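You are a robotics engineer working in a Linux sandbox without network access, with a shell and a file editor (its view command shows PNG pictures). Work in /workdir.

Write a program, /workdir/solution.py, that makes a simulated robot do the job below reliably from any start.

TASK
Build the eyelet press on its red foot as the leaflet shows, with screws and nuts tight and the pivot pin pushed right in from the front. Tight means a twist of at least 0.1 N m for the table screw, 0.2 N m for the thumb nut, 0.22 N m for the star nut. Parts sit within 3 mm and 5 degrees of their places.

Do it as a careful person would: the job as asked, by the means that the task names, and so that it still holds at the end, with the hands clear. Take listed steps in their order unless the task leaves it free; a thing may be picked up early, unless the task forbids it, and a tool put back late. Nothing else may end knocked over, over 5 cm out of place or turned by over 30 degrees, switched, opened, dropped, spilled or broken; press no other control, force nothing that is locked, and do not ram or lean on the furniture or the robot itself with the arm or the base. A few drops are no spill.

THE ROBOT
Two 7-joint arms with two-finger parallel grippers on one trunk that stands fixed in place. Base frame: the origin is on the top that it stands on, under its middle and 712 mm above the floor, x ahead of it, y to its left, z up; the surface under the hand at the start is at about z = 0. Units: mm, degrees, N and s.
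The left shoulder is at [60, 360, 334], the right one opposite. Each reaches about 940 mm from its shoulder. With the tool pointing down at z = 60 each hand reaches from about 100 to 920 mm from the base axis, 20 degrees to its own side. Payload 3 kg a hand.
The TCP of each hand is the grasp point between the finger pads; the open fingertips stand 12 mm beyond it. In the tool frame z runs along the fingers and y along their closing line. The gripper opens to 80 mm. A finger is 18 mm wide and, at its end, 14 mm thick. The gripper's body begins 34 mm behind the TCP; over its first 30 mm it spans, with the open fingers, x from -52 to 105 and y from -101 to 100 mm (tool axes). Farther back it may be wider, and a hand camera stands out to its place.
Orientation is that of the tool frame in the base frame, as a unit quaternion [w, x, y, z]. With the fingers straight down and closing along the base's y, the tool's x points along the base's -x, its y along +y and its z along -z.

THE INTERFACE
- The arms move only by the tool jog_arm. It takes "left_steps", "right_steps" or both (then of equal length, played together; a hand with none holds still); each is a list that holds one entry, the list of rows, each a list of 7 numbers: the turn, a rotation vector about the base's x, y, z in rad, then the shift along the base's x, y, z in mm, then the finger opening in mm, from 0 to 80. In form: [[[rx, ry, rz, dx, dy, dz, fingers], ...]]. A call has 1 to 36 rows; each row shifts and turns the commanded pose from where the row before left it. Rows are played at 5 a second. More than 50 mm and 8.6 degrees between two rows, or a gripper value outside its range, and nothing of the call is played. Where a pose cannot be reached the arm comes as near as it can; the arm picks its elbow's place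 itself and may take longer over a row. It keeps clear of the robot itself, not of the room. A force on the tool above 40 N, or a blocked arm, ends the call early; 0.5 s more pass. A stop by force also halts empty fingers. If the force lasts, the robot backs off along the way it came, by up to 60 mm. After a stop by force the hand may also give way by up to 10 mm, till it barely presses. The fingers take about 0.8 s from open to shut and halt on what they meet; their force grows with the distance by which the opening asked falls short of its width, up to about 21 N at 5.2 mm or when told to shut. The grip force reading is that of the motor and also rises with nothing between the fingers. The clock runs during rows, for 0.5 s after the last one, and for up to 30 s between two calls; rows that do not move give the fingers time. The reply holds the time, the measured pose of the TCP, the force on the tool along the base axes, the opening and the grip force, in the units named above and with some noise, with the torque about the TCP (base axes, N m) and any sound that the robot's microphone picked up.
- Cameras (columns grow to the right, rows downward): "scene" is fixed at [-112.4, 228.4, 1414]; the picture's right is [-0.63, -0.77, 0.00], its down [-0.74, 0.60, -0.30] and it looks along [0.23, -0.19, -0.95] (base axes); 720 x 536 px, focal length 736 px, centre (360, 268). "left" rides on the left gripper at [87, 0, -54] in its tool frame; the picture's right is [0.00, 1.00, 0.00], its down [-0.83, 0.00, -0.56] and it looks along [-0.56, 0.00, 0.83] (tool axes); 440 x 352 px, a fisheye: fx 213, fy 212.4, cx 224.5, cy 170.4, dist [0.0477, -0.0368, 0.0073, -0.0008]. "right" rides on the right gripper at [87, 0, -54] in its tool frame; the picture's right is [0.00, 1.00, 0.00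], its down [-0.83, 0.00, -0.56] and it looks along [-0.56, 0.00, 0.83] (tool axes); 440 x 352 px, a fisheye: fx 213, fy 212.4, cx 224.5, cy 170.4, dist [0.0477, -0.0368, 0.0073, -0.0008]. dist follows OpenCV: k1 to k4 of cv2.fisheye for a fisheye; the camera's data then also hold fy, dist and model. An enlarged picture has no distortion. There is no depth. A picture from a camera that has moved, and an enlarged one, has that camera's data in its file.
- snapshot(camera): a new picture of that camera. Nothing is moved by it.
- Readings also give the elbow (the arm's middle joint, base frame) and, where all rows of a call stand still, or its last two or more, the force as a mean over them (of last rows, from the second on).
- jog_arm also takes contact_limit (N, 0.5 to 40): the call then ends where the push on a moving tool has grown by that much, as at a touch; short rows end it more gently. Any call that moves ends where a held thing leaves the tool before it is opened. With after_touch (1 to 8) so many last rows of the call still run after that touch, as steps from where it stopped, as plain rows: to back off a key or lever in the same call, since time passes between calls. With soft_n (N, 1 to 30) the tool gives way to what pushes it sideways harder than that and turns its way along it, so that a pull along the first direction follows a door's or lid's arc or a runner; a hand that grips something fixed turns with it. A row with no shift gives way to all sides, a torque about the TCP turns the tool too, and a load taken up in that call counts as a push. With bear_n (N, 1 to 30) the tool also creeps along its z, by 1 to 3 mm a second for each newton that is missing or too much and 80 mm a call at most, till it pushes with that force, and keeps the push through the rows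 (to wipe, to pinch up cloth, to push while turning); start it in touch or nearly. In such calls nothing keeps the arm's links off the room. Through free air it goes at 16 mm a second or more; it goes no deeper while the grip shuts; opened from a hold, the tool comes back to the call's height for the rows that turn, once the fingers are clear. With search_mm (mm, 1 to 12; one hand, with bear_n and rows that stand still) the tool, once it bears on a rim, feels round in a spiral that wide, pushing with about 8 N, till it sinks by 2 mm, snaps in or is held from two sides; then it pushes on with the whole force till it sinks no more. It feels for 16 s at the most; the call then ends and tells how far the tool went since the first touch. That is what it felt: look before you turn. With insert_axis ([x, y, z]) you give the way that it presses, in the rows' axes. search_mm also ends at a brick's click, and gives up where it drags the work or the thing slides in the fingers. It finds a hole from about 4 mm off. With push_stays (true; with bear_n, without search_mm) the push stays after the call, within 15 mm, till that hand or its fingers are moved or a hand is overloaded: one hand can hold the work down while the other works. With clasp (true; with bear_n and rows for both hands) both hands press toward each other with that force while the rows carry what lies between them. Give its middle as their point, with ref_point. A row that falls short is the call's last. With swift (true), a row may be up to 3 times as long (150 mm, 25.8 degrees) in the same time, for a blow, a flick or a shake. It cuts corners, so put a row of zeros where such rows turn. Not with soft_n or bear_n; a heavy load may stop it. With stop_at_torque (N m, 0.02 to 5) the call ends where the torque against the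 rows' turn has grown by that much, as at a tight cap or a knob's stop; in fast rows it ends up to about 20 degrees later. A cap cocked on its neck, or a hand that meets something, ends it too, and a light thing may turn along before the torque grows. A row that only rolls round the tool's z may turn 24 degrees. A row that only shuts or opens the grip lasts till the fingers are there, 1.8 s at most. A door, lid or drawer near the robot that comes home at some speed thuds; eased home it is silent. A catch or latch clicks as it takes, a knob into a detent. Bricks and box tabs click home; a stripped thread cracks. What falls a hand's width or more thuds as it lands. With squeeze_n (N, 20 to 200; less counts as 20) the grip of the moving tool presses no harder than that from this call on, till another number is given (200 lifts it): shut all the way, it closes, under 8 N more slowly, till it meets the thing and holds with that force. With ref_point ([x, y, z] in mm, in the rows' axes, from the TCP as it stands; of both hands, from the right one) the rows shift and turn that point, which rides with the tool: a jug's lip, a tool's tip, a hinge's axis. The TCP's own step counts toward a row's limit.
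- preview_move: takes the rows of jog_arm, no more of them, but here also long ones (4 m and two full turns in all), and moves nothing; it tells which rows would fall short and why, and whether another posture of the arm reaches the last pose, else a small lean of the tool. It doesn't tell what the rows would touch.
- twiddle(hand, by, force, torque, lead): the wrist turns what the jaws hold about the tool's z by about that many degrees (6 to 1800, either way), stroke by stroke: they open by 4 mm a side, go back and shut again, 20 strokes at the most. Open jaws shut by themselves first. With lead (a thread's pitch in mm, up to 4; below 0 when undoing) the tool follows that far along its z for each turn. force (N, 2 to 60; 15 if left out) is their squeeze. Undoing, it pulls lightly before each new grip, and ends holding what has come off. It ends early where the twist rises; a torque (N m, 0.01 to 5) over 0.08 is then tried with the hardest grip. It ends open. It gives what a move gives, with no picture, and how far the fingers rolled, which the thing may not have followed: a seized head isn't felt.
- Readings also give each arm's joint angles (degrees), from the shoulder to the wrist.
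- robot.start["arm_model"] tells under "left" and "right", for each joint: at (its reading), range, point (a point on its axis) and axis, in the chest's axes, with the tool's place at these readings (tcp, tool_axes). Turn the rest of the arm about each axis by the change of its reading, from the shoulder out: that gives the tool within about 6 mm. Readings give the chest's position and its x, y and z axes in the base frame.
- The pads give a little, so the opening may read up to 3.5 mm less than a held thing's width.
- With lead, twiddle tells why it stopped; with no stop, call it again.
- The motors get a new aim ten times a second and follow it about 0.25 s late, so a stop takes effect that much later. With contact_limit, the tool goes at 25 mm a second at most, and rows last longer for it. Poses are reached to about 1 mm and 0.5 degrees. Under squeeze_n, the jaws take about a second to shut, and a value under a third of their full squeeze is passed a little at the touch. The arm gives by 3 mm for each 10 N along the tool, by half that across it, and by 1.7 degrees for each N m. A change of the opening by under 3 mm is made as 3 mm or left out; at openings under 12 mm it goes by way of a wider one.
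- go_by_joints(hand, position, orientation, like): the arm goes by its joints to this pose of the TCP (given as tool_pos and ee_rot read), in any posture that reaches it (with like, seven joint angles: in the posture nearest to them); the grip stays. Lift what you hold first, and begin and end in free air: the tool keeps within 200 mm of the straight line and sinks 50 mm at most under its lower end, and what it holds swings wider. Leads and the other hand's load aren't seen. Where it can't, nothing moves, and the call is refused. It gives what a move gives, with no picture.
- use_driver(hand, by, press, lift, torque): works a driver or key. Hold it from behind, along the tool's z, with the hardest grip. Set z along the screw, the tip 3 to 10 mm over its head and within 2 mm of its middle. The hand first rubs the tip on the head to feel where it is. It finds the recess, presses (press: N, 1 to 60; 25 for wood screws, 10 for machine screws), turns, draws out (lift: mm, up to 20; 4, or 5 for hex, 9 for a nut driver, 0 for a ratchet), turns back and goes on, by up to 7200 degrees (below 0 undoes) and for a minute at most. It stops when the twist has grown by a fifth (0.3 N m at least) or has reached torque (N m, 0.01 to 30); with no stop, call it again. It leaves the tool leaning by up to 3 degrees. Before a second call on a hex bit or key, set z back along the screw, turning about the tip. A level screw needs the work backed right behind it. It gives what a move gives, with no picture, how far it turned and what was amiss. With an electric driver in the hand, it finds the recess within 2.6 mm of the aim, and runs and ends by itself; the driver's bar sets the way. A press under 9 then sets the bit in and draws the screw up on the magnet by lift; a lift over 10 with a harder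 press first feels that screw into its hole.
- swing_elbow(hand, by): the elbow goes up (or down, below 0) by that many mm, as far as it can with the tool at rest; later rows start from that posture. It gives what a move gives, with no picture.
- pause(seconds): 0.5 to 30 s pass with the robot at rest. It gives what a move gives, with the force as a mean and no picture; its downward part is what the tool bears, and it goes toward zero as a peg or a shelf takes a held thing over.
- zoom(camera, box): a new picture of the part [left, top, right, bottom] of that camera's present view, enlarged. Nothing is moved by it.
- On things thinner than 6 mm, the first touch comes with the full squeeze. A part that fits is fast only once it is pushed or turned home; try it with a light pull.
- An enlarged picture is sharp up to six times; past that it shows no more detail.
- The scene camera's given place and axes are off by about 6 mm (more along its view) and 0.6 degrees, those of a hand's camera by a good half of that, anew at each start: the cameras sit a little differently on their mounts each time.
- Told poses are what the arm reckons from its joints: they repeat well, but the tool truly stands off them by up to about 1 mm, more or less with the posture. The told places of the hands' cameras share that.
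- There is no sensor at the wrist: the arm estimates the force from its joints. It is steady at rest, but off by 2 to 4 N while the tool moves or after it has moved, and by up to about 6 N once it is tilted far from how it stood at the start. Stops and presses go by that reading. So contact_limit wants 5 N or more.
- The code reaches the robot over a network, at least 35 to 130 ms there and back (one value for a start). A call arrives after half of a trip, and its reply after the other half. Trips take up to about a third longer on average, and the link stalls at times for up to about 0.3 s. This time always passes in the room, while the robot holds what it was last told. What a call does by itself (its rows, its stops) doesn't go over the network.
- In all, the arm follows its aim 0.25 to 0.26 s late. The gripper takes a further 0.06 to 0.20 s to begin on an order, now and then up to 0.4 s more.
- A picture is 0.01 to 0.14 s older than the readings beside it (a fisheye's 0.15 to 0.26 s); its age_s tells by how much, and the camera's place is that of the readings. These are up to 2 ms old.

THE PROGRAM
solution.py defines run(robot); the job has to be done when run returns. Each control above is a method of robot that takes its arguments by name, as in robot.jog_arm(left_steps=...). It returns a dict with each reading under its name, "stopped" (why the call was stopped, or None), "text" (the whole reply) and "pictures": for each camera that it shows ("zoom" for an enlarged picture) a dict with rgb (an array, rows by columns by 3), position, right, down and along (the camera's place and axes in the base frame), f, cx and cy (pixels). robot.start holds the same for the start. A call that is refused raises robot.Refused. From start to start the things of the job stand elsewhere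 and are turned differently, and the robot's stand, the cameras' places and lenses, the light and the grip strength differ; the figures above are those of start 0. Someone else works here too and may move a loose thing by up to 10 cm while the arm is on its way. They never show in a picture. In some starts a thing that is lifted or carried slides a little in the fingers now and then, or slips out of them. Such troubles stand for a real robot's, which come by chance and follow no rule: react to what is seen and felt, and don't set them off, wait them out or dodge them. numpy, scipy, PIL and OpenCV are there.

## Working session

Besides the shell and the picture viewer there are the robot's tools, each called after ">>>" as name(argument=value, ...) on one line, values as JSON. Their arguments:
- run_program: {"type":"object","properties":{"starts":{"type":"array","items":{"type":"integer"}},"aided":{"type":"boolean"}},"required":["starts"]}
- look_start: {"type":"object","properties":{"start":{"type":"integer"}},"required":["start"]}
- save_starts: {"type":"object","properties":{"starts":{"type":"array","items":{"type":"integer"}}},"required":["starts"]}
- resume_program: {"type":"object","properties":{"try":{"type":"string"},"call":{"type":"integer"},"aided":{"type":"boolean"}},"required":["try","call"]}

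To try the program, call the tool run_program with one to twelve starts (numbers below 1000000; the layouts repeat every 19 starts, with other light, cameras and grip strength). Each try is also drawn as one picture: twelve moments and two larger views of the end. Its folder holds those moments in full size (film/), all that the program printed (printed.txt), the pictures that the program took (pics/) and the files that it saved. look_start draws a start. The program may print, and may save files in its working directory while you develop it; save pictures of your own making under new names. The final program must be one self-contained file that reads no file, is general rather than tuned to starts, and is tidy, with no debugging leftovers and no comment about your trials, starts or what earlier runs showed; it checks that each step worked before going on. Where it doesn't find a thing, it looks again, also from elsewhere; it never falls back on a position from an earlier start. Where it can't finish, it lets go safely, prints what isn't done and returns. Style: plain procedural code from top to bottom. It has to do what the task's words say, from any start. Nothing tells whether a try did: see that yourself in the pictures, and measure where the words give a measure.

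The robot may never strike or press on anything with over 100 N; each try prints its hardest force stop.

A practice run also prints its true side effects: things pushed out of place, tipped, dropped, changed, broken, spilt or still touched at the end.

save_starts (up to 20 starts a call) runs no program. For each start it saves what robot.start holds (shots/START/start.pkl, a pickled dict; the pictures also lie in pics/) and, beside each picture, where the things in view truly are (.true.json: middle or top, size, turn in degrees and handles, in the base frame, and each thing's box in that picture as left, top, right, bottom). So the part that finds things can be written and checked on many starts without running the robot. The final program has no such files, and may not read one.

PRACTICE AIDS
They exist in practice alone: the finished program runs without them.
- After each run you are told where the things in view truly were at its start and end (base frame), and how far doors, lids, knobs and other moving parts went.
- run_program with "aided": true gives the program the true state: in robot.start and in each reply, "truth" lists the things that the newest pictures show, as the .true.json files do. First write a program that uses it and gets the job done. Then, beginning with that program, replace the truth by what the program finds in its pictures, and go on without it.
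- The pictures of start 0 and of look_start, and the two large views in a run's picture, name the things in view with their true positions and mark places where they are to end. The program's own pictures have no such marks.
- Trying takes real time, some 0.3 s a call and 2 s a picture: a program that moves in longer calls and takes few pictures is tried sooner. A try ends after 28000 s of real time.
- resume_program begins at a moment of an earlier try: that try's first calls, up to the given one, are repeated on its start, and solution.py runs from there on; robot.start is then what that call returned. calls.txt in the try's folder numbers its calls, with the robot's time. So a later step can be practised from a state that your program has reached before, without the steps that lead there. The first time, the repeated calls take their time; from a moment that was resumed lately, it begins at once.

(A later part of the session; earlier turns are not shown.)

View /workdir/tmp/a.png

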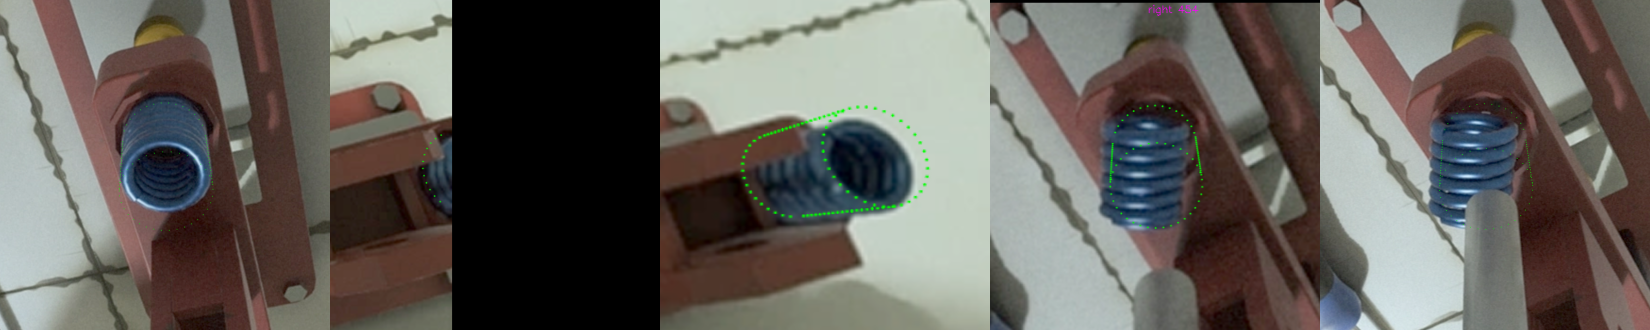

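```bash
cd /workdir && ls && wc -l dev/*.py && cat mk.sh && cat dev/head.py dev/job.py
```

```text
dev
dev_old2
dev_old3
dev_old4
dev_old5
dev_old6
f.sh
lg.sh
mk.sh
mont.py
pics
res.sh
runs
shots
solution.py
start0
tmp
     2 dev/blob.py
    46 dev/body.py
    10 dev/data.py
    90 dev/debug.py
   119 dev/drive.py
    42 dev/drop.py
    28 dev/e1.py
    22 dev/e10.py
    34 dev/e11.py
    19 dev/e12.py
    31 dev/e13.py
    33 dev/e2.py
    38 dev/e3.py
    29 dev/e4.py
    16 dev/e5.py
    13 dev/e6.py
    14 dev/e7.py
    16 dev/e8.py
    96 dev/e9.py
   143 dev/find.py
   112 dev/fit.py
    47 dev/geo.py
   230 dev/grasp.py
   308 dev/handle.py
    25 dev/head.py
    54 dev/io.py
   282 dev/job.py
    80 dev/kin.py
    89 dev/mod.py
    58 dev/off.py
    25 dev/offl.py
    15 dev/offsee.py
    82 dev/parts.py
   226 dev/plan.py
   120 dev/see.py
    10 dev/showshots.py
     1 dev/step.py
   238 dev/survey.py
     8 dev/t1.py
    10 dev/t2.py
    11 dev/watch.py
    75 dev/xlib.py
    44 dev/y.py
  2991 total
#!/bin/bash
# usage: mk.sh extra...   (modules appended after the final ones)
cd /workdir/dev
out=/workdir/solution.py; : > $out
first=1
for m in head geo kin mod parts fit see body io plan find survey grasp handle drive job "$@"; do
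  [ -f $m.py ] || continue
  [ $first = 1 ] || printf '\n\n' >> $out
  first=0; cat $m.py >> $out
done
python -c "exec(open('$out').read(),{'open':lambda *a:None})" && wc -l $out
"""Builds the eyelet press on its foot, step by step as the leaflet shows. Units: mm, degrees, N."""
from itertools import combinations, product

import cv2
import numpy as np
from scipy.optimize import least_squares
from scipy.sparse.csgraph import dijkstra
from scipy.spatial import cKDTree
from scipy.spatial.transform import Rotation

HANDS = ('left', 'right')
OTHER = {'left': 'right', 'right': 'left'}
state = {}


class Trouble(Exception):
    """A step did not work."""


class Blocked(Trouble):
    """An arm could not go the way that was planned."""


class NoWay(Trouble):
    """A thing cannot be set down where it is wanted with the grip that it is held in."""
# For each thread: its pitch, the degrees that a stroke may have, the height of the fingertips, and that of the part when it is down.
THREADS = dict(screw=(1., (240, 120, 70), 29, 10), thumb=(1., (70, 45), 40.5, 30), star=(1.25, (120, 70), 118, 110))
# For each nut: the degrees of a last stroke, and the twist (N m) that shows that it is down and takes the fingers' whole grip.
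NUTS = dict(thumb=(40, .15), star=(60, .3))
NUT_TWIST = .55
# Parts that are let go this far above their seats.
RELEASE = dict(tube=16, thumb=6, star=7.8)
# How far before their seats parts may meet a second rim that has to be felt round.
RIMS = dict(tube=[81.7], arm=[21.7], ram=[53.5])
# Parts that sit loose in their seats till another one is in.
SECURED_BY = dict(table='screw2', spring='ram', lever='pin')
# How far the things that others sit on may seem off their noted poses: sideways, in height, in tilt and in yaw.
GIVE = dict(foot=(1, .1, .01, .3), arm=(1, 1, .8, .8))
# Moves from the seat that the hand needs room for.
MOVES = dict(tube=[frame((0, 0, 13))], thumb=[frame((0, 0, 4.5))], star=[frame((0, 0, 3))], pin=[frame((0, -41, 0)), LEVEL])


def aim(hand, name, turn, way):
    """Lines the held part up just before its seat; gives the tool's pose with the part seated."""
    base, _, entry = SEATS[name]
    for _ in range(3):
        views = pictures(hand, seat_of(name)[:3, 3] - way * entry, 50) + check_hold(hand)
        see_hold(hand, views, (.7, .3, .1, .3, .3, .3))
        seen = settle(base, state['things'][base], views + regard(hand, base, state['things'][base]), GIVE[base])[0]
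        target = seen @ SEATS[name][1] @ turn @ inv(state['held'][hand][1])
        ready = frame(-way * (entry + 4)) @ target
        done = alike(tool(hand), ready, 2.5, 1)
        line_up(hand, ready)
        if done:
            break
    return target


def wiggle(hand, way, radius):
    """Presses the held part along the way while it circles and turns to and fro a little."""
    angles = np.arange(12) * np.pi / 5
    path = radius * np.c_[np.outer(.013 * np.sin(2 * angles), way), spin(unit(np.cross(way, (1, 2, 3))), way, angles)]
    jog(hand, [STILL] * 3 + list(np.diff([STILL, *path, STILL], axis=0)), bear_n=10, insert_axis=way.tolist())


def push_home(hand, name, target, way):
    """Moves the part along the way till the tool is at the target; on a rim it feels for the opening. Tells if it got there."""
    def left():
        return (target - tool(hand))[:3, 3] @ way
    release, rims, radii = RELEASE.get(name, 0), [SEATS[name][2], *RIMS.get(name, [])], [2., 1.4, .7]
    while True:
        advance(hand, way, max(0, left() - release + (0 if name == 'tube' else 3)))
        if left() < release + 2 or not radii or slipped_out(hand):
            return left() < release + 2 and not slipped_out(hand)
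        log('   stuck, left %.1f' % left())
        met = [rim for rim in rims if -2.5 < left() - rim < 3.5]
        if met:
            rims.remove(met[0])
            jog(hand, [STILL] * 5, bear_n=10, search_mm=4, insert_axis=way.tolist())
        else:
            wiggle(hand, way, radii.pop())
        log('   pushed, left %.1f' % left())


def stroke(hand, start, degrees, opening, **options):
    """Grips, turns (slowly, if up to a torque), opens and goes back. Gives the degrees turned, and the twist shut and open."""
    count = int(np.ceil(degrees / (5 if options else 20)))
    jog(hand, [[*STILL, 0]])
    jog(hand, [[0, 0, -np.radians(degrees) / count, 0, 0, 0]] * count + [STILL] * 2, **options)
    turned, twist = (yaw_of(start @ FLIP) - yaw_of(tool(hand) @ FLIP) + 60) % 360 - 60, read(hand, 'ft_torque')[2]
    width = read(hand, 'width')
    jog(hand, [[*STILL, opening], STILL, STILL])
    idle, count = read(hand, 'ft_torque')[2], int(np.ceil(max(turned, 1) / 20))
    log('   stroke %.0f %.2f %.2f' % (turned, twist, idle), width)
    jog(hand, [[0, 0, np.radians(turned) / count, 0, 0, 0]] * count + [STILL])
    return turned, twist, idle


def height_over(hand, name, seat, guess):
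    """How far above its seat the camera sees a part, or the guess if it doesn't see it well."""
    pose = raised(seat, guess)
    pose, score, _ = settle(name, pose, regard(hand, name, pose), (.5, .5, 3, .01, .01, 30 * (name == 'star') + .01), about=pose)
    return (pose - seat)[2, 3] if score > .25 else guess


def come_to_turn(name, seat):
    """Takes a hand down round a screw or nut, to where its strokes begin; gives the plan and the seat as that hand sees it."""
    _, strokes, tips, down = THREADS[kind(name)]
    grip, width = frame((0, 0, tips + 12 - down)) @ FLIP, GRIPS[kind(name)][-1][3]
    places = [(0, seat @ frame(yaw=yaw)) for yaw in range(0, 360, 5)]

    def plan_for(things, limit=45.):
        best = None
        for (more, degrees), hand in product(zip((0, 10, 20), strokes), HANDS):
            moves = [frame(yaw=-turn) for turn in np.linspace(0, degrees, 2 + degrees // 20)]
            plan = reach(hand, name, places, grip, width - 3, scenes_for(hand, without(things, name)), moves, limit=limit - more)
            if plan:
                best, limit = dict(plan, degrees=degrees), plan['cost'] + more
        return best
    plan = plan_for(state['things'])
    for _ in range(2):
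        plan = plan or make_room(name, [], 55, plan_for) and plan_for(state['things'])
    plan = plan or plan_for(state['things'], np.inf)
    if not plan:
        raise Trouble(f'no way to turn the {name}')
    log(short(plan), plan['degrees'])
    hand = plan['hand']
    set_fingers(hand, plan['width'] + PLAY)
    go_to_top(plan)
    go_in(plan, plan['bend'])
    shift = seen_shift(hand, 'foot', seat[:3, 3])
    start = shift @ plan['place'] @ grip
    line_up(hand, raised(start, 18), .4)
    if advance(hand, -UP, 18 if name in NUTS else 22, 6):
        start = raised(start, (tool(hand) - start)[2, 3] + 1.5)
    if abs(start[2, 3] - tips - 12) > 3.5:
        raise Trouble(f'the fingers met something at the {name}')
    return dict(plan, start=start), shift @ seat


def run_down(name):
    """Turns a screw or nut down its thread with the fingers, stroke by stroke; a nut till it is tight."""
    pitch, _, _, down = THREADS[kind(name)]
    home = raised(seat_of(name), down - SEATS[name][1][2, 3])
    plan, seat = come_to_turn(name, home)
    hand, twists, idles, done = plan['hand'], [], [], False
    due = seen = (state['things'][name] - home)[2, 3]
    while not done and due > -3:
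        start = raised(plan['start'], 0 if name in NUTS else max(0, min(due, seen) - 2))
        line_up(hand, start, .6)
        if name in NUTS and min(due, seen) < .8:
            turned, twist, idle = stroke(hand, start, NUTS[name][0], plan['width'] + PLAY, stop_at_torque=NUT_TWIST)
        else:
            turned, twist, idle = stroke(hand, start, plan['degrees'], plan['width'] + PLAY)
        twists, idles = twists + [twist], idles + [idle]
        due, seen = np.array([due, seen]) - pitch * max(turned, 15) / 360
        if len(twists) % 4 == 0 or due < 0:
            seen = height_over(hand, name, seat, max(seen, 0))
        log('   height %.1f %.1f' % (due, seen))
        tight = due < 0 and np.mean(twists[-4:]) - np.median(idles[-10:]) > NUTS[name][1] if name in NUTS else due < -1
        done = tight and seen < 1.2
        state['things'][name] = raised(home, 0 if done else max(due, seen, 0))
    withdraw(plan, name)
    if not done:
        raise Trouble(f'the {name} did not go down its thread')


def rests_at(name):
    """The pose of a part that has just been put in."""
    return raised(seat_of(name), RELEASE[name] if name in NUTS else 0)


def seen_at(name, place, views):
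    pose, score, sight = settle(name, place, views, (1.5, 2, 2, 2))
    return sight > .1 and score > (.15 if name == 'spring' else .25) and alike(pose, place, 6, 6)


def check_seat(name, views):
    """Notes the part as built in if these views, or closer ones, show it in its place."""
    place = state['things'][name]
    if not (views and seen_at(name, place, views)):
        views = close_views(name, place)
        if not seen_at(name, place, views):
            forget(name)
            raise Trouble(f'the {name} is not in its seat')
    state['placed'].append(name)


def mount(name):
    """Fetches a part and puts it in its seat."""
    for _, place in equals(name, rests_at(name)):
        if name in state['things'] and alike(state['things'][name], place, 2.5, 9):
            state['things'][name] = place
            return check_seat(name, [])
    entry, moves = SEATS[name][2], MOVES.get(name, [LEVEL])
    way = seat_of(name)[:3, 1] if name == 'pin' else -UP
    rise, goals = 25 if name == 'pin' else max(25, entry + 6) - moves[0][2, 3], equals(name, seat_of(name))
    hand = holder(name) or fetch(name, goals, moves, rise, upright if name in NUTS else firm)
    mark('held ' + name)
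    plan = bring(hand, goals, moves, rise)
    careful(hand, frame(-way * (entry + 5)) @ plan['place'] @ inv(state['held'][hand][1]), 2)
    turn = inv(seat_of(name)) @ plan['place']
    target = aim(hand, name, turn, way)
    if not push_home(hand, name, target, way):
        glide(hand, frame(-way * (entry + 5 + (tool(hand) - target)[:3, 3] @ way)) @ tool(hand), 5, contact_limit=25)
        raise Trouble(f'the {name} did not go home')
    if name == 'pin':
        advance(hand, way, 5, 16)
    log('left', (target - tool(hand))[:3, 3] @ way)
    let_go(hand)
    state['things'][name] = rests_at(name) @ turn
    check_seat(name, withdraw(plan, name))


def clear_ground(name):
    """Moves the parts away that would be hard to take once this one is built in."""
    later = list(SEATS)[list(SEATS).index(name) + 1:]
    for other in later:
        future = {**state['things'], name: seat_of(name)}
        if other in future and not in_holder(other):
            near = cKDTree(points_of({name: future[name]})[:, :2]).query(future[other][:2, 3])[0] < 150
            if near and not plan_aside(other, future, 30):
                set_aside(other, 55)


STEPS = [(take_stock, 'parts'), (mount, 'table'), (mount, 'screw1'), (mount, 'screw2'), (run_down, 'screw2'), (run_down, 'screw1'),
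         (drive, 'screw1'), (drive, 'screw2'), (put_back, 'driver'), (mount, 'anvil'), (mount, 'guide'),
         (mount, 'thumb'), (run_down, 'thumb'), (mount, 'tube'), (clear_ground, 'arm'), (mount, 'arm'), (mount, 'spring'), (mount, 'collar'),
         (mount, 'ram'), (mount, 'star'), (run_down, 'star'), (mount, 'lever'), (mount, 'pin')]


def back_off(hand):
    """Takes the hand back into free air the way it came, and notes if a thing has slipped out of it."""
    plan = state['plans'].pop(hand, None)
    if slipped_out(hand):
        name, hold = state['held'].pop(hand)
        state['trail'][name].insert(0, frame(ball_of(name, tool(hand) @ hold)[:3] * [1, 1, 0]) @ grounded(name, LEVEL))
        state['tried'] = None
        for part, securing in SECURED_BY.items():
            if part in state['placed'] and securing not in state['placed']:
                state['placed'].remove(part)
                state['done'].remove(STEPS.index((mount, part)))
    if plan:
        if tool(hand)[2, 3] < plan['bend'][2, 3]:
            glide(hand, raised(tool(hand), (plan['bend'] - tool(hand))[2, 3]), 5, contact_limit=20)
        for pose in [*plan['corners'], plan['top']]:
            if pose[2, 3] > tool(hand)[2, 3] - 10:
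                glide(hand, frame((pose - tool(hand))[:3, 3]) @ tool(hand), 5, 2, contact_limit=20)
    if hand not in state['held']:
        set_fingers(hand, max(state['opening'][hand], 30.))


def empty_hands():
    for hand, (name, _) in list(state['held'].items()):
        if name == 'driver':
            put_back(name)
        else:
            put_aside(hand)


def recover(trouble, tries):
    """After a step that went wrong: hands clear, a thing that is still held put down if need be, and a new look round."""
    for hand in HANDS:
        back_off(hand)
    if isinstance(trouble, Blocked) and state['tried']:
        state['failed'].append(state['tried'])
    state['tried'] = None
    if tries % 2 == 0 or isinstance(trouble, NoWay):
        empty_hands()
    if state['done'] and not state['held']:
        refresh()


def steps_left():
    return [index for index in range(len(STEPS)) if index not in state['done']]


def work():
    """Takes the steps in their order; one that goes wrong is tried again, but not for ever."""
    tries, trouble, index = [0] * len(STEPS), None, 0
    while steps_left() and max(tries) < 9:
        try:
            if trouble:
                recover(trouble, tries[index])
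            trouble, index = None, steps_left()[0]
            action, name = STEPS[index]
            action(name)
            state['done'].add(index)
            mark(action.__name__ + ' ' + name)
        except (Trouble, state['robot'].Refused) as caught:
            trouble = caught
            tries[index] += 1
            print(f'{STEPS[index][1]}: {trouble}')
            log('TROUBLE', STEPS[index][0].__name__, STEPS[index][1], trouble)
            mark('trouble')


def run(robot):
    begin(robot)
    work()
    for action, *hand in [(back_off, 'left'), (back_off, 'right'), (empty_hands,), (park, 'left'), (park, 'right')]:
        try:
            action(*hand)
        except (Trouble, robot.Refused) as trouble:
            print(f'while clearing up: {trouble}')
    for index in steps_left():
        print('not done:', STEPS[index][0].__name__.replace('_', ' '), STEPS[index][1])
```

```bash
cd /workdir && cat dev/handle.py
```

```text
BACKED_OFF = frame((0, 0, -90))


def confirm(name, views, spread=(3, .2, .01, 2)):
    """Sets a thing's pose by the views if they bear it out. Gives None if it isn't in sight."""
    if not views:
        return None
    pose, score, sight = settle(name, state['things'][name], views, spread)
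    if score > .25 and sight > .1:
        state['things'][name] = pose
        return True
    return False if sight > .3 else None


def seen_shift(hand, base, point):
    """How the hand's camera sees a standing thing shifted from its noted pose, near a point on it."""
    pose = state['things'][base]
    return settle(base, pose, pictures(hand, point, 50) + regard(hand, base, pose), (1, .1, .01, .3))[0] @ inv(pose)


def go_to_top(plan):
    hand, other = plan['hand'], OTHER[plan['hand']]
    state['tried'] = hand, plan['place'] @ plan['grip']
    if np.abs(plan['wait'] - read(other, 'joint angles')).max() > 10:
        try:
            travel(other, plan['wait'])
        except Trouble:
            park(hand)
            travel(other, plan['wait'])
    travel(hand, plan['joints'])
    state['plans'][hand] = plan
    careful(hand, plan['top'], 2)


def careful(hand, target, rest=0, limit=10):
    """Moves the tool along a straight line on which it should meet nothing."""
    for _ in range(2):
        stopped = glide(hand, target, 5, rest, contact_limit=limit)
        if stopped:
            raise Blocked(f'the {hand} hand was stopped: {stopped}')
        if alike(tool(hand), target, 4, 3):
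            return
    raise Blocked(f'the {hand} hand fell short')


def go_in(plan, bend):
    for pose in [*plan['corners'], bend]:
        careful(plan['hand'], pose, 2)


def go_out(plan):
    for pose in [*plan['corners'], plan['top']]:
        careful(plan['hand'], pose, 2, 15)


def advance(hand, way, distance, limit=7):
    """Moves the tool along a direction till it touches, by that distance at the most."""
    count = int(np.ceil(max(distance, 1) / 2))
    return jog(hand, [[0, 0, 0, *way * distance / count]] * count + [STILL], contact_limit=limit)


def holder(name):
    return next((hand for hand, (held, _) in state['held'].items() if held == name), None)


def fit_hold(hand, views, spread):
    """How the thing sits in the fingers, as the views show it, and the score. The spread's z is the way down."""
    name, hold = state['held'][hand]
    pose = tool(hand)
    plumb = pose @ frame(tilt=np.degrees(np.arctan2(-pose[2, 0], -pose[2, 2])))
    seen, score, sight = settle(name, pose @ hold, views, spread, about=plumb)
    return inv(pose) @ seen, score * (sight > .15)


def see_hold(hand, views, spread=(1, .4, .1, .3, .5, .5)):
    state['held'][hand] = state['held'][hand][0], fit_hold(hand, views, spread)[0]


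def slipped_out(hand):
    return hand in state['held'] and abs(read(hand, 'width') - state['width'][hand]) > 5


def check_hold(hand, more=()):
    """Makes sure that the thing is still held, and sees whether it has slid."""
    name, hold = state['held'][hand]
    if slipped_out(hand):
        raise Trouble(f'the {name} has left the fingers')
    views = regard(hand, name, tool(hand) @ hold) + list(more)
    slid, score = fit_hold(hand, views, (.7, .3, 6, .3, 2.5, .3))
    if not alike(slid, hold, 1.2, 2) and score > fit_hold(hand, views, (.5, .3, .2, .3, .5, .3))[1] + .06:
        log('SLID', name, pp(slid @ inv(hold)))
        state['held'][hand] = name, slid
    return views


def meeting(name, grips):
    """A pose in the air at which both hands can have these grips on the thing, and their postures just before it."""
    around, (left, right), options = surroundings(state['things'], np.zeros((0, 4)), 100.), map(grips.get, HANDS), []
    across, squared = unit((right - left)[:3, 2]), np.eye(4)
    ahead = unit(np.cross(across, .01 * left[:3, 0] - (left + right)[:3, 2]))
    squared[:3, :3] = ahead, across, np.cross(ahead, across)
    for y, tilt, z, x, yaw, roll in product((0, -120, 120), (0, 40, -40, 90, -90), (330, 420, 250), (400, 330, 260), (0, 25, -25), (0, 20, -20)):
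        pose = frame((x, y, z), yaw, 0, roll) @ frame(tilt=tilt) @ squared @ frame((left + right)[:3, 3] / -2)
        ways = {hand: pose @ grip @ np.array([BACKED_OFF, LEVEL]) for hand, grip in grips.items()}
        balls = {hand: np.concatenate(carry_balls(way, np.r_[hand_balls(60), [[0, 0, -200, 70]]])) for hand, way in ways.items()}
        every = np.concatenate([load_balls(name, pose), *balls.values()])
        if min(room_gaps(every, around), ball_gaps(every, STAND)) > 30:
            costs, postures = zip(*[posture_for(hand, ways[hand], dict(around, others=np.r_[around['others'], balls[OTHER[hand]]]))
                                    for hand in HANDS])
            options.append((sum(costs), pose, dict(zip(HANDS, postures))))
            if min(map(first, options)) < len(options) / 6:
                break
    cost, pose, postures = min(options, key=first, default=(np.inf, None, None))
    if cost == np.inf:
        raise Trouble(f'no room to pass the {name} from hand to hand')
    log('meeting', cost, len(options), *postures.values())
    return pose, postures


def hand_over(giver, grip, width):
    """Passes the held thing to the other hand, which takes it with the given grip."""
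    taker, name, own = OTHER[giver], state['held'][giver][0], inv(state['held'][giver][1])
    pose, postures = meeting(name, {giver: own, taker: grip})
    set_fingers(taker, width + PLAY)
    park(taker)
    for hand in (giver, taker):
        travel(hand, postures[hand])
    careful(giver, pose @ own, 2)
    see_hold(giver, check_hold(giver, regard(taker, name, pose)), (1.5, .5, 1.5, 1, 2, 1))
    target = tool(giver) @ state['held'][giver][1] @ grip
    try:
        careful(taker, target @ frame((0, 0, -40)))
        line_up(taker, target @ frame((0, 0, -40)), .5)
        careful(taker, target, 2)
        set_fingers(taker, 0)
        if abs(read(taker, 'width') + 1 - width) > 5:
            raise Trouble(f'the second hand missed the {name}')
    except Trouble:
        set_fingers(taker, width + PLAY)
        careful(taker, target @ BACKED_OFF, 2)
        raise
    state['held'][taker], state['width'][taker] = (name, inv(grip)), float(read(taker, 'width'))
    del state['held'][giver]
    set_fingers(giver, state['width'][giver] + 1 + PLAY)
    careful(giver, tool(giver) @ BACKED_OFF, 2, 15)
    see_hold(taker, check_hold(taker, regard(giver, name, pose)), (1, .5, 1, 1, 2, 1))
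    park(giver)


def come_over(name, plan):
    """Takes the hand to just above the thing, looking at it on the way; gives how far it is from where it was noted."""
    hand, before = plan['hand'], state['things'][name]
    go_to_top(plan)
    views = regard(hand, name, before)
    verdicts = [confirm(name, views)]
    if False not in verdicts:
        go_in(plan, state['things'][name] @ inv(before) @ plan['bend'])
        close = regard(hand, name, state['things'][name])
        verdicts.append(confirm(name, close))
    if False in verdicts or True not in verdicts:
        doubt(name)
        raise Trouble(f'the {name} is not where it was')
    if name in LYING:
        confirm(name, views + close, (1.5, 2, 1, 1))
    shift = state['things'][name] @ inv(before)
    line_up(hand, shift @ plan['bend'], .6)
    return shift


def take(name, plan):
    """Picks the thing up and lifts it to where the arm can travel."""
    hand = plan['hand']
    set_fingers(hand, plan['width'] + PLAY)
    shift = come_over(name, plan)
    target = shift @ plan['place'] @ plan['grip']
    advance(hand, -UP, tool(hand)[2, 3] - target[2, 3])
    if not alike(tool(hand), target, 2.5, 2):
        doubt(name)
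        raise Blocked(f'the fingers met something at the {name}')
    set_fingers(hand, 0)
    if read(hand, 'width') < 2.5 or abs(read(hand, 'width') + 1 - plan['width']) > 3.5 and not plan['anyhow']:
        set_fingers(hand, plan['width'] + PLAY)
        doubt(name)
        raise Blocked(f'the fingers missed the {name}')
    off = inv(tool(hand)) @ target
    state['held'][hand] = name, frame(off[:3, 3] * [1, 0, 1], tilt=np.degrees(off[0, 2])) @ inv(plan['grip'])
    state['width'][hand] = float(read(hand, 'width'))
    state['homes'].setdefault(name, state['things'][name])
    forget(name)
    see_hold(hand, regard(hand, name, all_things()[name]))
    careful(hand, shift @ plan['bend'], limit=25)
    go_out(plan)
    if 'then' in plan:
        hand_over(hand, *plan['then'])


def bring(hand, goals, moves=(LEVEL,), rise=25.):
    """Carries the held thing to the given height over one of the goals; gives the plan."""
    name, hold = state['held'][hand]
    plan = reach(hand, name, goals, inv(hold), state['width'][hand], scenes_for(hand, state['things']), moves, rise, spare=2)
    if not plan:
        raise NoWay(f'no way to set the {name} down as it is held')
    go_to_top(plan)
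    check_hold(hand)
    go_in(plan, plan['bend'] @ hold @ inv(state['held'][hand][1]))
    return plan


def let_go(hand):
    name, hold = state['held'].pop(hand)
    state['things'][name] = tool(hand) @ hold
    set_fingers(hand, min(80., state['width'][hand] + 1 + PLAY))


def withdraw(plan, name):
    """Takes the open hand away and gives its pictures of the thing from the way."""
    hand = plan['hand']
    careful(hand, raised(tool(hand), plan['bend'][2, 3] - tool(hand)[2, 3]), 2, 15)
    views = regard(hand, name, state['things'][name])
    go_out(plan)
    return views + regard(hand, name, state['things'][name])


def set_down(hand, goals):
    """Stands the held thing on the top, at one of the goals."""
    plan, name = bring(hand, goals), state['held'][hand][0]
    advance(hand, -UP, (tool(hand) @ state['held'][hand][1] - plan['place'])[2, 3] + 3, 6)
    let_go(hand)
    state['things'][name][2, 3] = plan['place'][2, 3]
    if confirm(name, withdraw(plan, name)) is False:
        forget(name)
        raise Trouble(f'the {name} did not stay where it was put')


def in_holder(name):
    """Whether the part still sits in its own holder in the tray."""
    return name in TRAY_PLACES and name not in state['trail']


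def plan_aside(name, things, limit, serves=bool):
    """A way to lift the thing to a free place that serves, or None. One that has been lost may also be moved just as it lies."""
    for anyhow in () if in_holder(name) else (False, True)[:1 + (name in state['trail'])]:
        goals = free_places(name, things, anyhow)
        for _ in range(5):
            plan = plan_move(name, things, goals, limit=limit, anyhow=anyhow)
            if not plan:
                break
            if serves({**things, name: plan['goal']}):
                return plan
            goals = [row for row in goals if not any(alike(row[1], pose, 1, 1) for _, pose in equals(name, plan['goal']))] or goals
    return None


def put_aside(hand, wanted=()):
    """Sets the held thing down where it is wanted or else at any free place, upright if it can be."""
    name = state['held'][hand][0]
    set_down(hand, [*wanted, *[(cost + 30 + 15 * lying, place) for lying in (False, True)
                               for cost, place in free_places(name, state['things'], lying)]])


def set_aside(name, limit, serves=bool):
    """Gets the thing to where there is more room, if that can be done within the limit of cost."""
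    plan = plan_aside(name, state['things'], limit, serves)
    if plan:
        take(name, plan)
        put_aside(holder(name), [(0, plan['goal'])])
        if plan['anyhow']:
            forget(name)
            search(name, [])
        if name not in state['things']:
            raise Trouble(f'the {name} has rolled away')
    return bool(plan)


def make_room(name, goals, limit, serves):
    """Sets aside a part that keeps the hands from this thing or from its goal, if there is one."""
    things = state['things']
    own = cKDTree(np.concatenate([points_of({name: pose}) for _, pose in [(0, things[name]), *goals[:1]]]))
    near = {other: own.query(points_of({other: pose}))[0].min() for other, pose in without(things, name, *state['placed']).items()
            if other in SEATS and not in_holder(other)}
    for count in (1, 2):
        for one, *more in combinations(sorted((other for other in near if near[other] < 120), key=near.get)[:4], count):
            def freed(layout):
                return serves(without(layout, *more))
            if freed(without(things, one)) and set_aside(one, limit, freed):
                return True
    return False


def fetch(name, goals, moves=(LEVEL,), rise=25., suits=None):
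    """Takes the thing so that it can be set down at one of the goals; gives the hand. Easy ways come first."""
    if name not in state['things']:
        raise Trouble(f'the {name} is not to be found')
    for limit in (36, 55, 90):
        def plan_for(things):
            return plan_move(name, things, goals, moves, rise, suits, limit)

        def any_plan_for(things):
            return plan_for(things) or plan_aside(name, things, limit, plan_for)
        for _ in range(4):
            plan = plan_for(state['things'])
            if plan:
                take(name, plan)
                return holder(name)
            if not (set_aside(name, limit, plan_for) or limit > 36 and make_room(name, goals, limit, any_plan_for)):
                break
    doubt(name)
    raise Trouble(f'no way to take the {name}')
```

```bash
cd /workdir && cat dev/drive.py
```

```text
REAR, TIP_DOWN = frame((-80, 0, 0), tilt=90), frame((0, 0, 101), tilt=90)
SCREW_TWIST = .45


def leaves_rear_free(grip):
    return upright(grip) and hands_gap((grip, 33), (REAR, 33)) > 5


def from_behind(hand):
    return state['held'][hand][1][2, 0] > .9


def get_driver():
    """Gives the hand that holds the driver from behind."""
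    hand = holder('driver') or fetch('driver', [], suits=leaves_rear_free)
    if not from_behind(hand):
        mark('held driver')
        state['first grip'] = inv(state['held'][hand][1]), state['width'][hand]
        hand_over(hand, REAR, 33)
        mark('passed driver')
    return holder('driver')


def shaft_end(views):
    """The pixel at which the driver ends, from the edges that stay put in pictures with different backgrounds."""
    slopes = [sum(dot(slope, slope) for slope in (cv2.Sobel(view['tone'], cv2.CV_32F, *order) for order in ((1, 0), (0, 1))))
              / (4 * view['grain']) ** 2 for view in views]
    lasting = np.sqrt(np.sort(slopes, axis=0)[1])
    for least in (7, 10, 14, 5):
        mask = cv2.morphologyEx(np.uint8(lasting > least), cv2.MORPH_CLOSE, np.ones((1, 25)))
        count, labels, stats, _ = cv2.connectedComponentsWithStats(cv2.morphologyEx(mask, cv2.MORPH_OPEN, np.ones((41, 15))))
        if count > 1:
            rows, columns = np.nonzero(labels == 1 + stats[1:, cv2.CC_STAT_AREA].argmax())
            end = columns[rows < rows.min() + 20]
            if 4.5 < len(end) / 20 * 245 / views[0]['f'] < 8.3:
                return np.array([np.median(end) + .5, rows.min() + 2])
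    raise Trouble('the tip of the driver is not to be seen')


def see_tip(hand):
    """Sees how the driver, held from behind, leans in the fingers."""
    start, views, length = tool(hand), [], np.linalg.norm(carry(state['held'][hand][1], (101, 0, 0)))
    for shift in disc(30, sides=5):
        glide(hand, start @ frame((*shift, 0)), contact_limit=10)
        views += pictures(hand, carry(tool(hand), (0, 0, 181)), 55)
    eye = state['lens'][hand]['place'] @ state['mount'][hand]
    ray = unit(eye[:3, :3] @ np.r_[(shaft_end(views) - views[0]['centre']) / views[0]['f'], 1])
    ahead = -ray @ eye[:3, 3]
    tip = eye[:3, 3] + ray * (ahead + np.sqrt(length ** 2 + ahead ** 2 - eye[:3, 3] @ eye[:3, 3]))
    log('TIP', views[-1]['n'], tip)
    state['held'][hand] = 'driver', nudge([0, 0, 0, *np.degrees(np.cross(UP, tip / length))]) @ frame((0, 0, length - 101), tilt=-90)


def touch_with_tip(hand, place, within):
    """Lowers the upright driver onto a place; gives how far above it the tip seems to have stopped."""
    target = seen_shift(hand, 'foot', place[:3, 3]) @ place @ TIP_DOWN @ inv(state['held'][hand][1])
    careful(hand, raised(target, 22))
    careful(hand, raised(target, within))
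    line_up(hand, raised(target, within), .4)
    advance(hand, -UP, 2 * within + 2, 6)
    return (tool(hand) - target)[2, 3]


def turn_driver(hand):
    """Presses the bit on a screw's head and turns it, till the twist has grown or the wrist has had its turn. Tells which."""
    before = read(hand, 'ft_torque')[2]
    jog(hand, [STILL] * 5, bear_n=10)
    idle, twists = (before + read(hand, 'ft_torque')[2]) / 2, [0, 0]
    while len(twists) < 22 and np.mean(twists[-2:]) < SCREW_TWIST:
        jog(hand, [[0, 0, -np.radians(5), 0, 0, 0]] * 2 + [STILL] * 2, bear_n=10)
        twists.append(read(hand, 'ft_torque')[2] - idle)
    log('   turns', np.array(twists), read(hand, 'width'))
    jog(hand, [[0, 0, np.radians(2.5), 0, 0, 2]] * 6)
    return np.mean(twists[-2:]) >= SCREW_TWIST


def drive(name):
    """Tightens a screw that has been run down: the bit turns on the head till it drops in and the twist has grown."""
    hand, foot, tight = get_driver(), state['things']['foot'], False
    head = foot @ frame((SEATS[name][1][0, 3], 0, 32))
    plan = bring(hand, [(0, head @ frame(yaw=yaw) @ TIP_DOWN) for yaw in ANY_WAY], [frame(roll=roll) for roll in range(0, 201, 50)], 40)
    head = plan['place'] @ inv(TIP_DOWN)
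    see_tip(hand)
    longer = touch_with_tip(hand, frame(carry(foot, (0, 16, 28)) - head[:3, 3]) @ head, 10)
    log('longer', longer)
    state['held'][hand] = 'driver', state['held'][hand][1] @ frame((longer, 0, 0))
    careful(hand, raised(tool(hand), 44), limit=20)
    for _ in range(3):
        if not tight:
            careful(hand, raised(head, 40) @ TIP_DOWN @ inv(state['held'][hand][1]))
            see_tip(hand)
            touch_with_tip(hand, head, 3.5)
            tight = turn_driver(hand)
            careful(hand, raised(tool(hand), 30), limit=20)
    careful(hand, raised(tool(hand), (plan['top'] - tool(hand))[2, 3]), 2)
    if not tight:
        raise Trouble(f'{name} did not get tight')


def put_back(name):
    """Lays the driver where it was taken from, or beside that place."""
    if name not in state['homes']:
        return
    home, others = state['homes'][name], cKDTree(points_of(without(state['things'], name)))
    strayed = (state['first seen'].get(name, home) - home)[:3, 3] * [1, 1, 0]
    home = frame(unit(strayed) * min(np.linalg.norm(strayed) / 2, 35)) @ home
    if name in state['things'] and alike(state['things'][name], home, 30, 15):
        return
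    places = [(np.hypot(*shift) / 3, frame((*shift, 0)) @ home) for shift in [(0, 0), *disc(30, sides=6), *disc(60, sides=8)]]
    goals = [(cost, place) for cost, place in places if others.query(points_of({name: place}))[0].min() > 3]
    goals.append((np.linalg.norm(strayed) / 3, state['homes'][name]))
    hand = holder(name) or fetch(name, goals)
    if from_behind(hand):
        hand_over(hand, *state['first grip'])
    try:
        set_down(holder(name), goals)
    except NoWay:
        put_aside(holder(name))
        set_down(fetch(name, goals), goals)
```

```bash
cd /workdir && cat dev/survey.py
```

```text
LOOSE = ['tray', 'driver', 'table', 'anvil', 'guide', 'thumb', 'tube', 'arm', 'spring', 'collar', 'star', 'lever']
TRAY_PLACES = dict(screw1=frame((-73.2, 52, 8)), screw2=frame((-30, 52, 8)), ram=frame((72.1, 52, 8)), pin=frame((69.75, -56, 20)))
CELLS = [np.array([x, y, 0.]) for x in (110, 330, 550) for y in range(-770, 700, 220)]
HIGH = 425.


def begin(robot):
    state.update(robot=robot, reading=dict(robot.start), lens={}, mount={}, whites={}, things={}, placed=[], homes={},
                 trail={}, held={}, width={}, opening=dict(left=80., right=80.), plans={}, tried=None, failed=[], doubted=[],
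                 done=set(), surveys=0, chance=np.random.default_rng(0))
    for camera in (*HANDS, 'scene'):
        picture = ask('snapshot', camera=camera)['pictures'][camera]
        place = inv(tool(camera) if camera in HANDS else np.eye(4)) @ camera_pose(picture)
        state['lens'][camera], state['mount'][camera], state['whites'][camera] = dict(picture, place=place), np.eye(4), []
    for hand in HANDS:
        glide(hand, raised(tool(hand), 520 - tool(hand)[2, 3]))


def visit(hand, pose, floor=100.):
    """Takes the tool to a pose in free air, if it can get there."""
    around = surroundings(state['things'], other_arm(hand), floor)
    joints = posture_for(hand, [pose], around, carried_balls(hand), read(hand, 'joint angles'))[1]
    if joints is None or clearance(hand, joints[None], around, carried_balls(hand))[0] < 15:
        return False
    travel(hand, joints, floor)
    jog(hand, [STILL] * 2)
    return True


def park(hand, floor=100.):
    options = rests(hand)
    if np.abs(options - read(hand, 'joint angles')).max(1).min() > 12:
        travel(hand, options[0], floor)


def overview(camera):
    """Pictures of the top from where the camera is: close ones for the parts and wide ones for the tall things."""
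    eye = ((tool(camera) if camera in HANDS else np.eye(4)) @ state['lens'][camera]['place'])[:3, 3]
    close = [look(camera, cell, 185) for cell in CELLS if np.linalg.norm((cell - eye)[:2]) < .8 * eye[2]]
    wide = [look(camera, (480, y, 130), 400) for y in (-150, 300)]
    return [view for view in close if view], [view for view in wide if view]


def survey():
    """Pictures of the whole top from high above, each time from other places."""
    floor = 100. if 'fan' in state['things'] and 'leaflet' in state['things'] else HIGH
    taken, (x, aside, tilt) = [], ((340, 0, 20), (250, -90, 12), (430, 90, 28))[state['surveys'] % 3]
    state['surveys'] += 1
    for hand in HANDS:
        park(hand, floor)
    taken.append(overview('scene'))
    for hand, places in (('left', (290, 20)), ('right', (-190, -480))):
        for y in places:
            if visit(hand, frame((x, y + aside, 520), 0, tilt) @ FLIP, floor):
                taken.append(overview(hand))
        park(hand, floor)
    return sum((close for close, _ in taken), []), sum((wide for _, wide in taken), [])


def calibrate(camera, views, loose):
    """Fits the camera's mount, and within the given looseness the foot's place, to pictures of the foot."""
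    foot, mount, sightings = state['things']['foot'], state['mount'][camera], []
    for view in views:
        middle = dict(view, aim=carry(foot, (50, 0, 0)))
        guesses = suggest(middle, 36, [('foot', LEVEL, yaw_of(foot) + np.array([-2, 0, 2]))], 1.5)
        if guesses:
            pose, score, _ = settle('foot', max(guesses, key=lambda guess: guess[0])[2], [view], (4, 6, .6, 3), (12, 8, 5, 3))
            if score > .3:
                sightings.append((screened(view, 'foot', pose, all_things()), inv(eye_of(view)) @ pose))
    if len(sightings) < .6 * len(views) or not sightings:
        return False
    views = [view for view, _ in sightings]
    spread = np.r_[6, 6, 8, .6, .6, .6, loose, loose, loose / 3]

    def placed(x):
        return [inv(view['told'] @ mount @ nudge(x[:6])) @ foot @ nudge([x[6], x[7], 0, 0, 0, x[8]]) for view in views]

    def misses(x):
        marks = [[0, -40, 20], [0, 40, 20], [117, 0, 20], [117, 0, 100]]
        return np.r_[np.ravel([carry(a, marks) - carry(b, marks) for a, (_, b) in zip(placed(x), sightings)]), x / spread]
    x = least_squares(misses, np.zeros(9), loss='soft_l1').x
    x += fit(MODELS['foot'], views, lambda more: placed(x + more), spread / 2, (8, 5, 4, 3, 2, 2))
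    state['mount'][camera], state['things']['foot'] = mount @ nudge(x[:6]), foot @ nudge([x[6], x[7], 0, 0, 0, x[8]])
    return True


def calibrate_hand(hand):
    park(OTHER[hand])
    views, foot = [], state['things']['foot']
    for turn, height in ((0, 170), (90, 250), (180, 170), (270, 250)):
        for more, higher in ((0, 0), (30, 0), (-30, 0), (0, 90), (45, 90), (-45, 90)):
            if visit(hand, foot @ frame((40, -10, height + higher), turn + more) @ FLIP):
                views += [look(hand, carry(foot, (x, 0, 20)), 75) for x in (0, 100)]
                break
    views = [view for view in views if view]
    if len(views) < 4 or not calibrate(hand, views, 8):
        raise Trouble(f'the {hand} camera could not be set by the foot')


def find_standing(names, views):
    """Finds things that stand the right way up; the tray brings the small parts that are kept in it."""
    things = state['things']
    missing = find(names, views, 120)
    for name in names:
        if name not in [*missing, *LYING]:
            things[name][2, 3] = 0 if name == 'tray' else level_at(things[name][:3, 3], without(things, name))
    if 'tray' in names and 'tray' in things:
        things.update({name: things['tray'] @ place for name, place in without(TRAY_PLACES, *state['homes']).items()})
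    return missing


def take_stock(_):
    """Finds everything on the top and sets the cameras by the foot."""
    close, wide, missing, things = [], [], ['foot', 'leaflet', 'fan'], state['things']
    for _ in range(3):
        if missing:
            more_close, more_wide = survey()
            close, wide = close + more_close, wide + more_wide
            missing = (find([name for name in missing if name == 'foot'], more_close, 120, slack=7)
                       + find([name for name in missing if name != 'foot'], wide, 330, step=6, slack=7))
    if missing:
        raise Trouble('not found: ' + ', '.join(missing))
    things['foot'][2, 3] = 0
    for hand in HANDS:
        calibrate_hand(hand)
    if not calibrate('scene', best_views(things['foot'], [view for view in close if view['camera'] == 'scene'], 'foot'), .01):
        close = [view for view in close if view['camera'] != 'scene']
    for name, yaws in (('leaflet', [0]), ('fan', range(-10, 11, 5))):
        guesses = [things[name] @ frame((-35, 0, 0), yaw) @ frame((35, 0, 0)) for yaw in yaws]
        fits = [settle(name, guess, wide, (10, .1, .01, 3), (8, 5, 3, 2), 1.5) for guess in guesses]
        things[name] = max(fits, key=lambda row: row[1])[0]
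    missing = find_standing(LOOSE, close)
    for _ in range(2):
        missing = missing and find_standing(missing, survey()[0])
    state['first seen'] = dict(things)


def close_views(name, pose, count=2, margin=15):
    """Pictures of a thing's place from several sides, taken by a free hand from as near as it gets."""
    views, middle = [], ball_of(name, pose)[:3]
    hands = sorted(set(HANDS) - set(state['held']), key=lambda hand: np.linalg.norm(SHOULDER[hand] - middle))
    inward = unit((state['things']['foot'][:3, 3] - middle) * [1, 1, 0])
    offsets = [height * UP + aside * inward for height, aside in ((140, 0), (220, 0), (160, 100), (240, 160), (340, 0))]
    for offset, hand, yaw in product(offsets, hands, (0, 120, 240, 60, 180, 300)):
        if len(views) < count:
            park(OTHER[hand])
            if visit(hand, frame(middle + offset, yaw) @ FLIP):
                views += regard(hand, name, pose, margin)
    return views


def ways_to_rest(name, level=0):
    """Rows of the name, a pose in which the thing may rest on this level, and the yaws in which it is looked for."""
    rows = UPRIGHT[kind(name)][:1]
    for tilt, roll in FALLEN.get(kind(name), ()):
        step = 360 if tilt == 180 and kind(name) in AXES else 4 if ball_of(name, LEVEL)[3] > 40 else 10
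        rows.append((grounded(name, frame(tilt=tilt, roll=roll)), range(0, 360, step)))
    return [(name, raised(pose, level), yaws) for pose, yaws in rows]


def levelled(name, pose):
    """The pose of a round thing, spun about its axis so that the fingers would close on it along a level line."""
    axis = AXES.get(kind(name))
    spins = [pose] if axis is None else [pose @ nudge([0, 0, 0, *angle * np.eye(3)[axis]]) for angle in range(360)]
    return max(spins, key=lambda spun: spun[2, 0 if axis == 2 else 2])


def examine(name, place, hints):
    """Searches round a place from near by, for the thing resting in any way or leaning. Gives rows of a score and a pose."""
    views, things, rows = close_views(name, place, 3, 40), all_things(), []
    middle = ball_of(name, place)[:3]
    poses = [pose for pose in [place, *hints] if np.linalg.norm((ball_of(name, pose)[:3] - middle)[:2]) < 50]
    for level in {level_at(middle + [*shift, 0], things) for shift in [(0, 0), *disc(30, sides=4), *disc(70, sides=8)]}:
        poses += [raised(pose, level - lowest(name, pose)) for _, _, pose in candidates(ways_to_rest(name, level), views, 45, 1.5, 0, 6)
                  if level_at(ball_of(name, pose)[:3], things) < level + 1]
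    for pose in poses if views else ():
        for less, spread in ((0, (2, .3, .01, 3)), (.05, (4, 8, 10, 6))):
            seen, score, sight = settle(name, pose, views, spread, things=things)
            if lowest(name, seen) > min(8, lowest(name, pose)) - 1.5 and not overlap(name, seen, without(things, 'foot', *state['placed'])):
                rows.append((score * min(1, sight) - less, raised(seen, max(0, -lowest(name, seen)))))
    return rows


def hints_for(name):
    """Poses in which a lost thing may be: where it was last, in its seat, or standing or leaning in a hole of the tray."""
    hints = state['trail'].get(name, [])[:3]
    if name in SEATS and SEATS[name][0] in ['foot', *state['placed']]:
        hints += [raised(seat_of(name), height) for height in np.arange(0, SEATS[name][2] + 4, 7)]
    for other, place in TRAY_PLACES.items():
        if kind(other) == kind(name) and 'tray' in state['things']:
            leans = [frame((0, 0, 5), yaw, 25) for yaw in range(0, 360, 45) if kind(name) == 'screw']
            hints += [state['things']['tray'] @ place @ lean for lean in [LEVEL, *leans]]
    return hints


def search(name, views):
    """Finds a lost thing, however it lies: the views suggest places, and a hand looks at these from near by."""
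    hints = hints_for(name)
    likely = [(score - (np.linalg.norm((pose - hints[0])[:2, 3]) / 3000 if name in state['trail'] else 0), pose)
              for score, _, pose in candidates(ways_to_rest(name), views, 120, count=10)]
    places = [pose for score, pose in sorted(likely, key=first, reverse=True) if score > .1]
    rows, been = [(.27, None)], []
    for place in [*places[:2], *hints, *places[2:]]:
        middle = ball_of(name, place)[:2]
        if max(rows, key=first)[0] < .42 and len(been) < 7 and all(np.linalg.norm(middle - other) > 30 for other in been):
            been.append(middle)
            rows += [(score - .07 * sum(alike(pose, other, 8, 181) for other in state['doubted']), pose)
                     for score, pose in examine(name, place, hints)]
    pose = max(rows, key=first)[1]
    if pose is not None:
        state['things'][name] = levelled(name, pose)


def forget(name):
    """Notes that a thing is no longer where it was."""
    state['trail'].setdefault(name, []).insert(0, state['things'].pop(name))


def doubt(name):
    """Notes that what was taken for this thing may be something else."""
    state['doubted'].append(state['things'][name])
    forget(name)


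def refresh():
    """Looks over the whole top again, and searches for the things that are not where they were noted."""
    views, things = survey()[0], state['things']
    for name in LOOSE:
        seen = name in things and name not in state['placed'] and best_views(things[name], views, name)
        if seen:
            _, score, sight = settle(name, things[name], seen, (1, .1, .01, 1), slack=1.5)
            if sight > .5 and score < .75 * SURE.get(name, .4):
                forget(name)
    if 'tray' not in things:
        find_standing(['tray'], views)
    for name in ['driver', *SEATS]:
        if name not in all_things():
            search(name, views)
```

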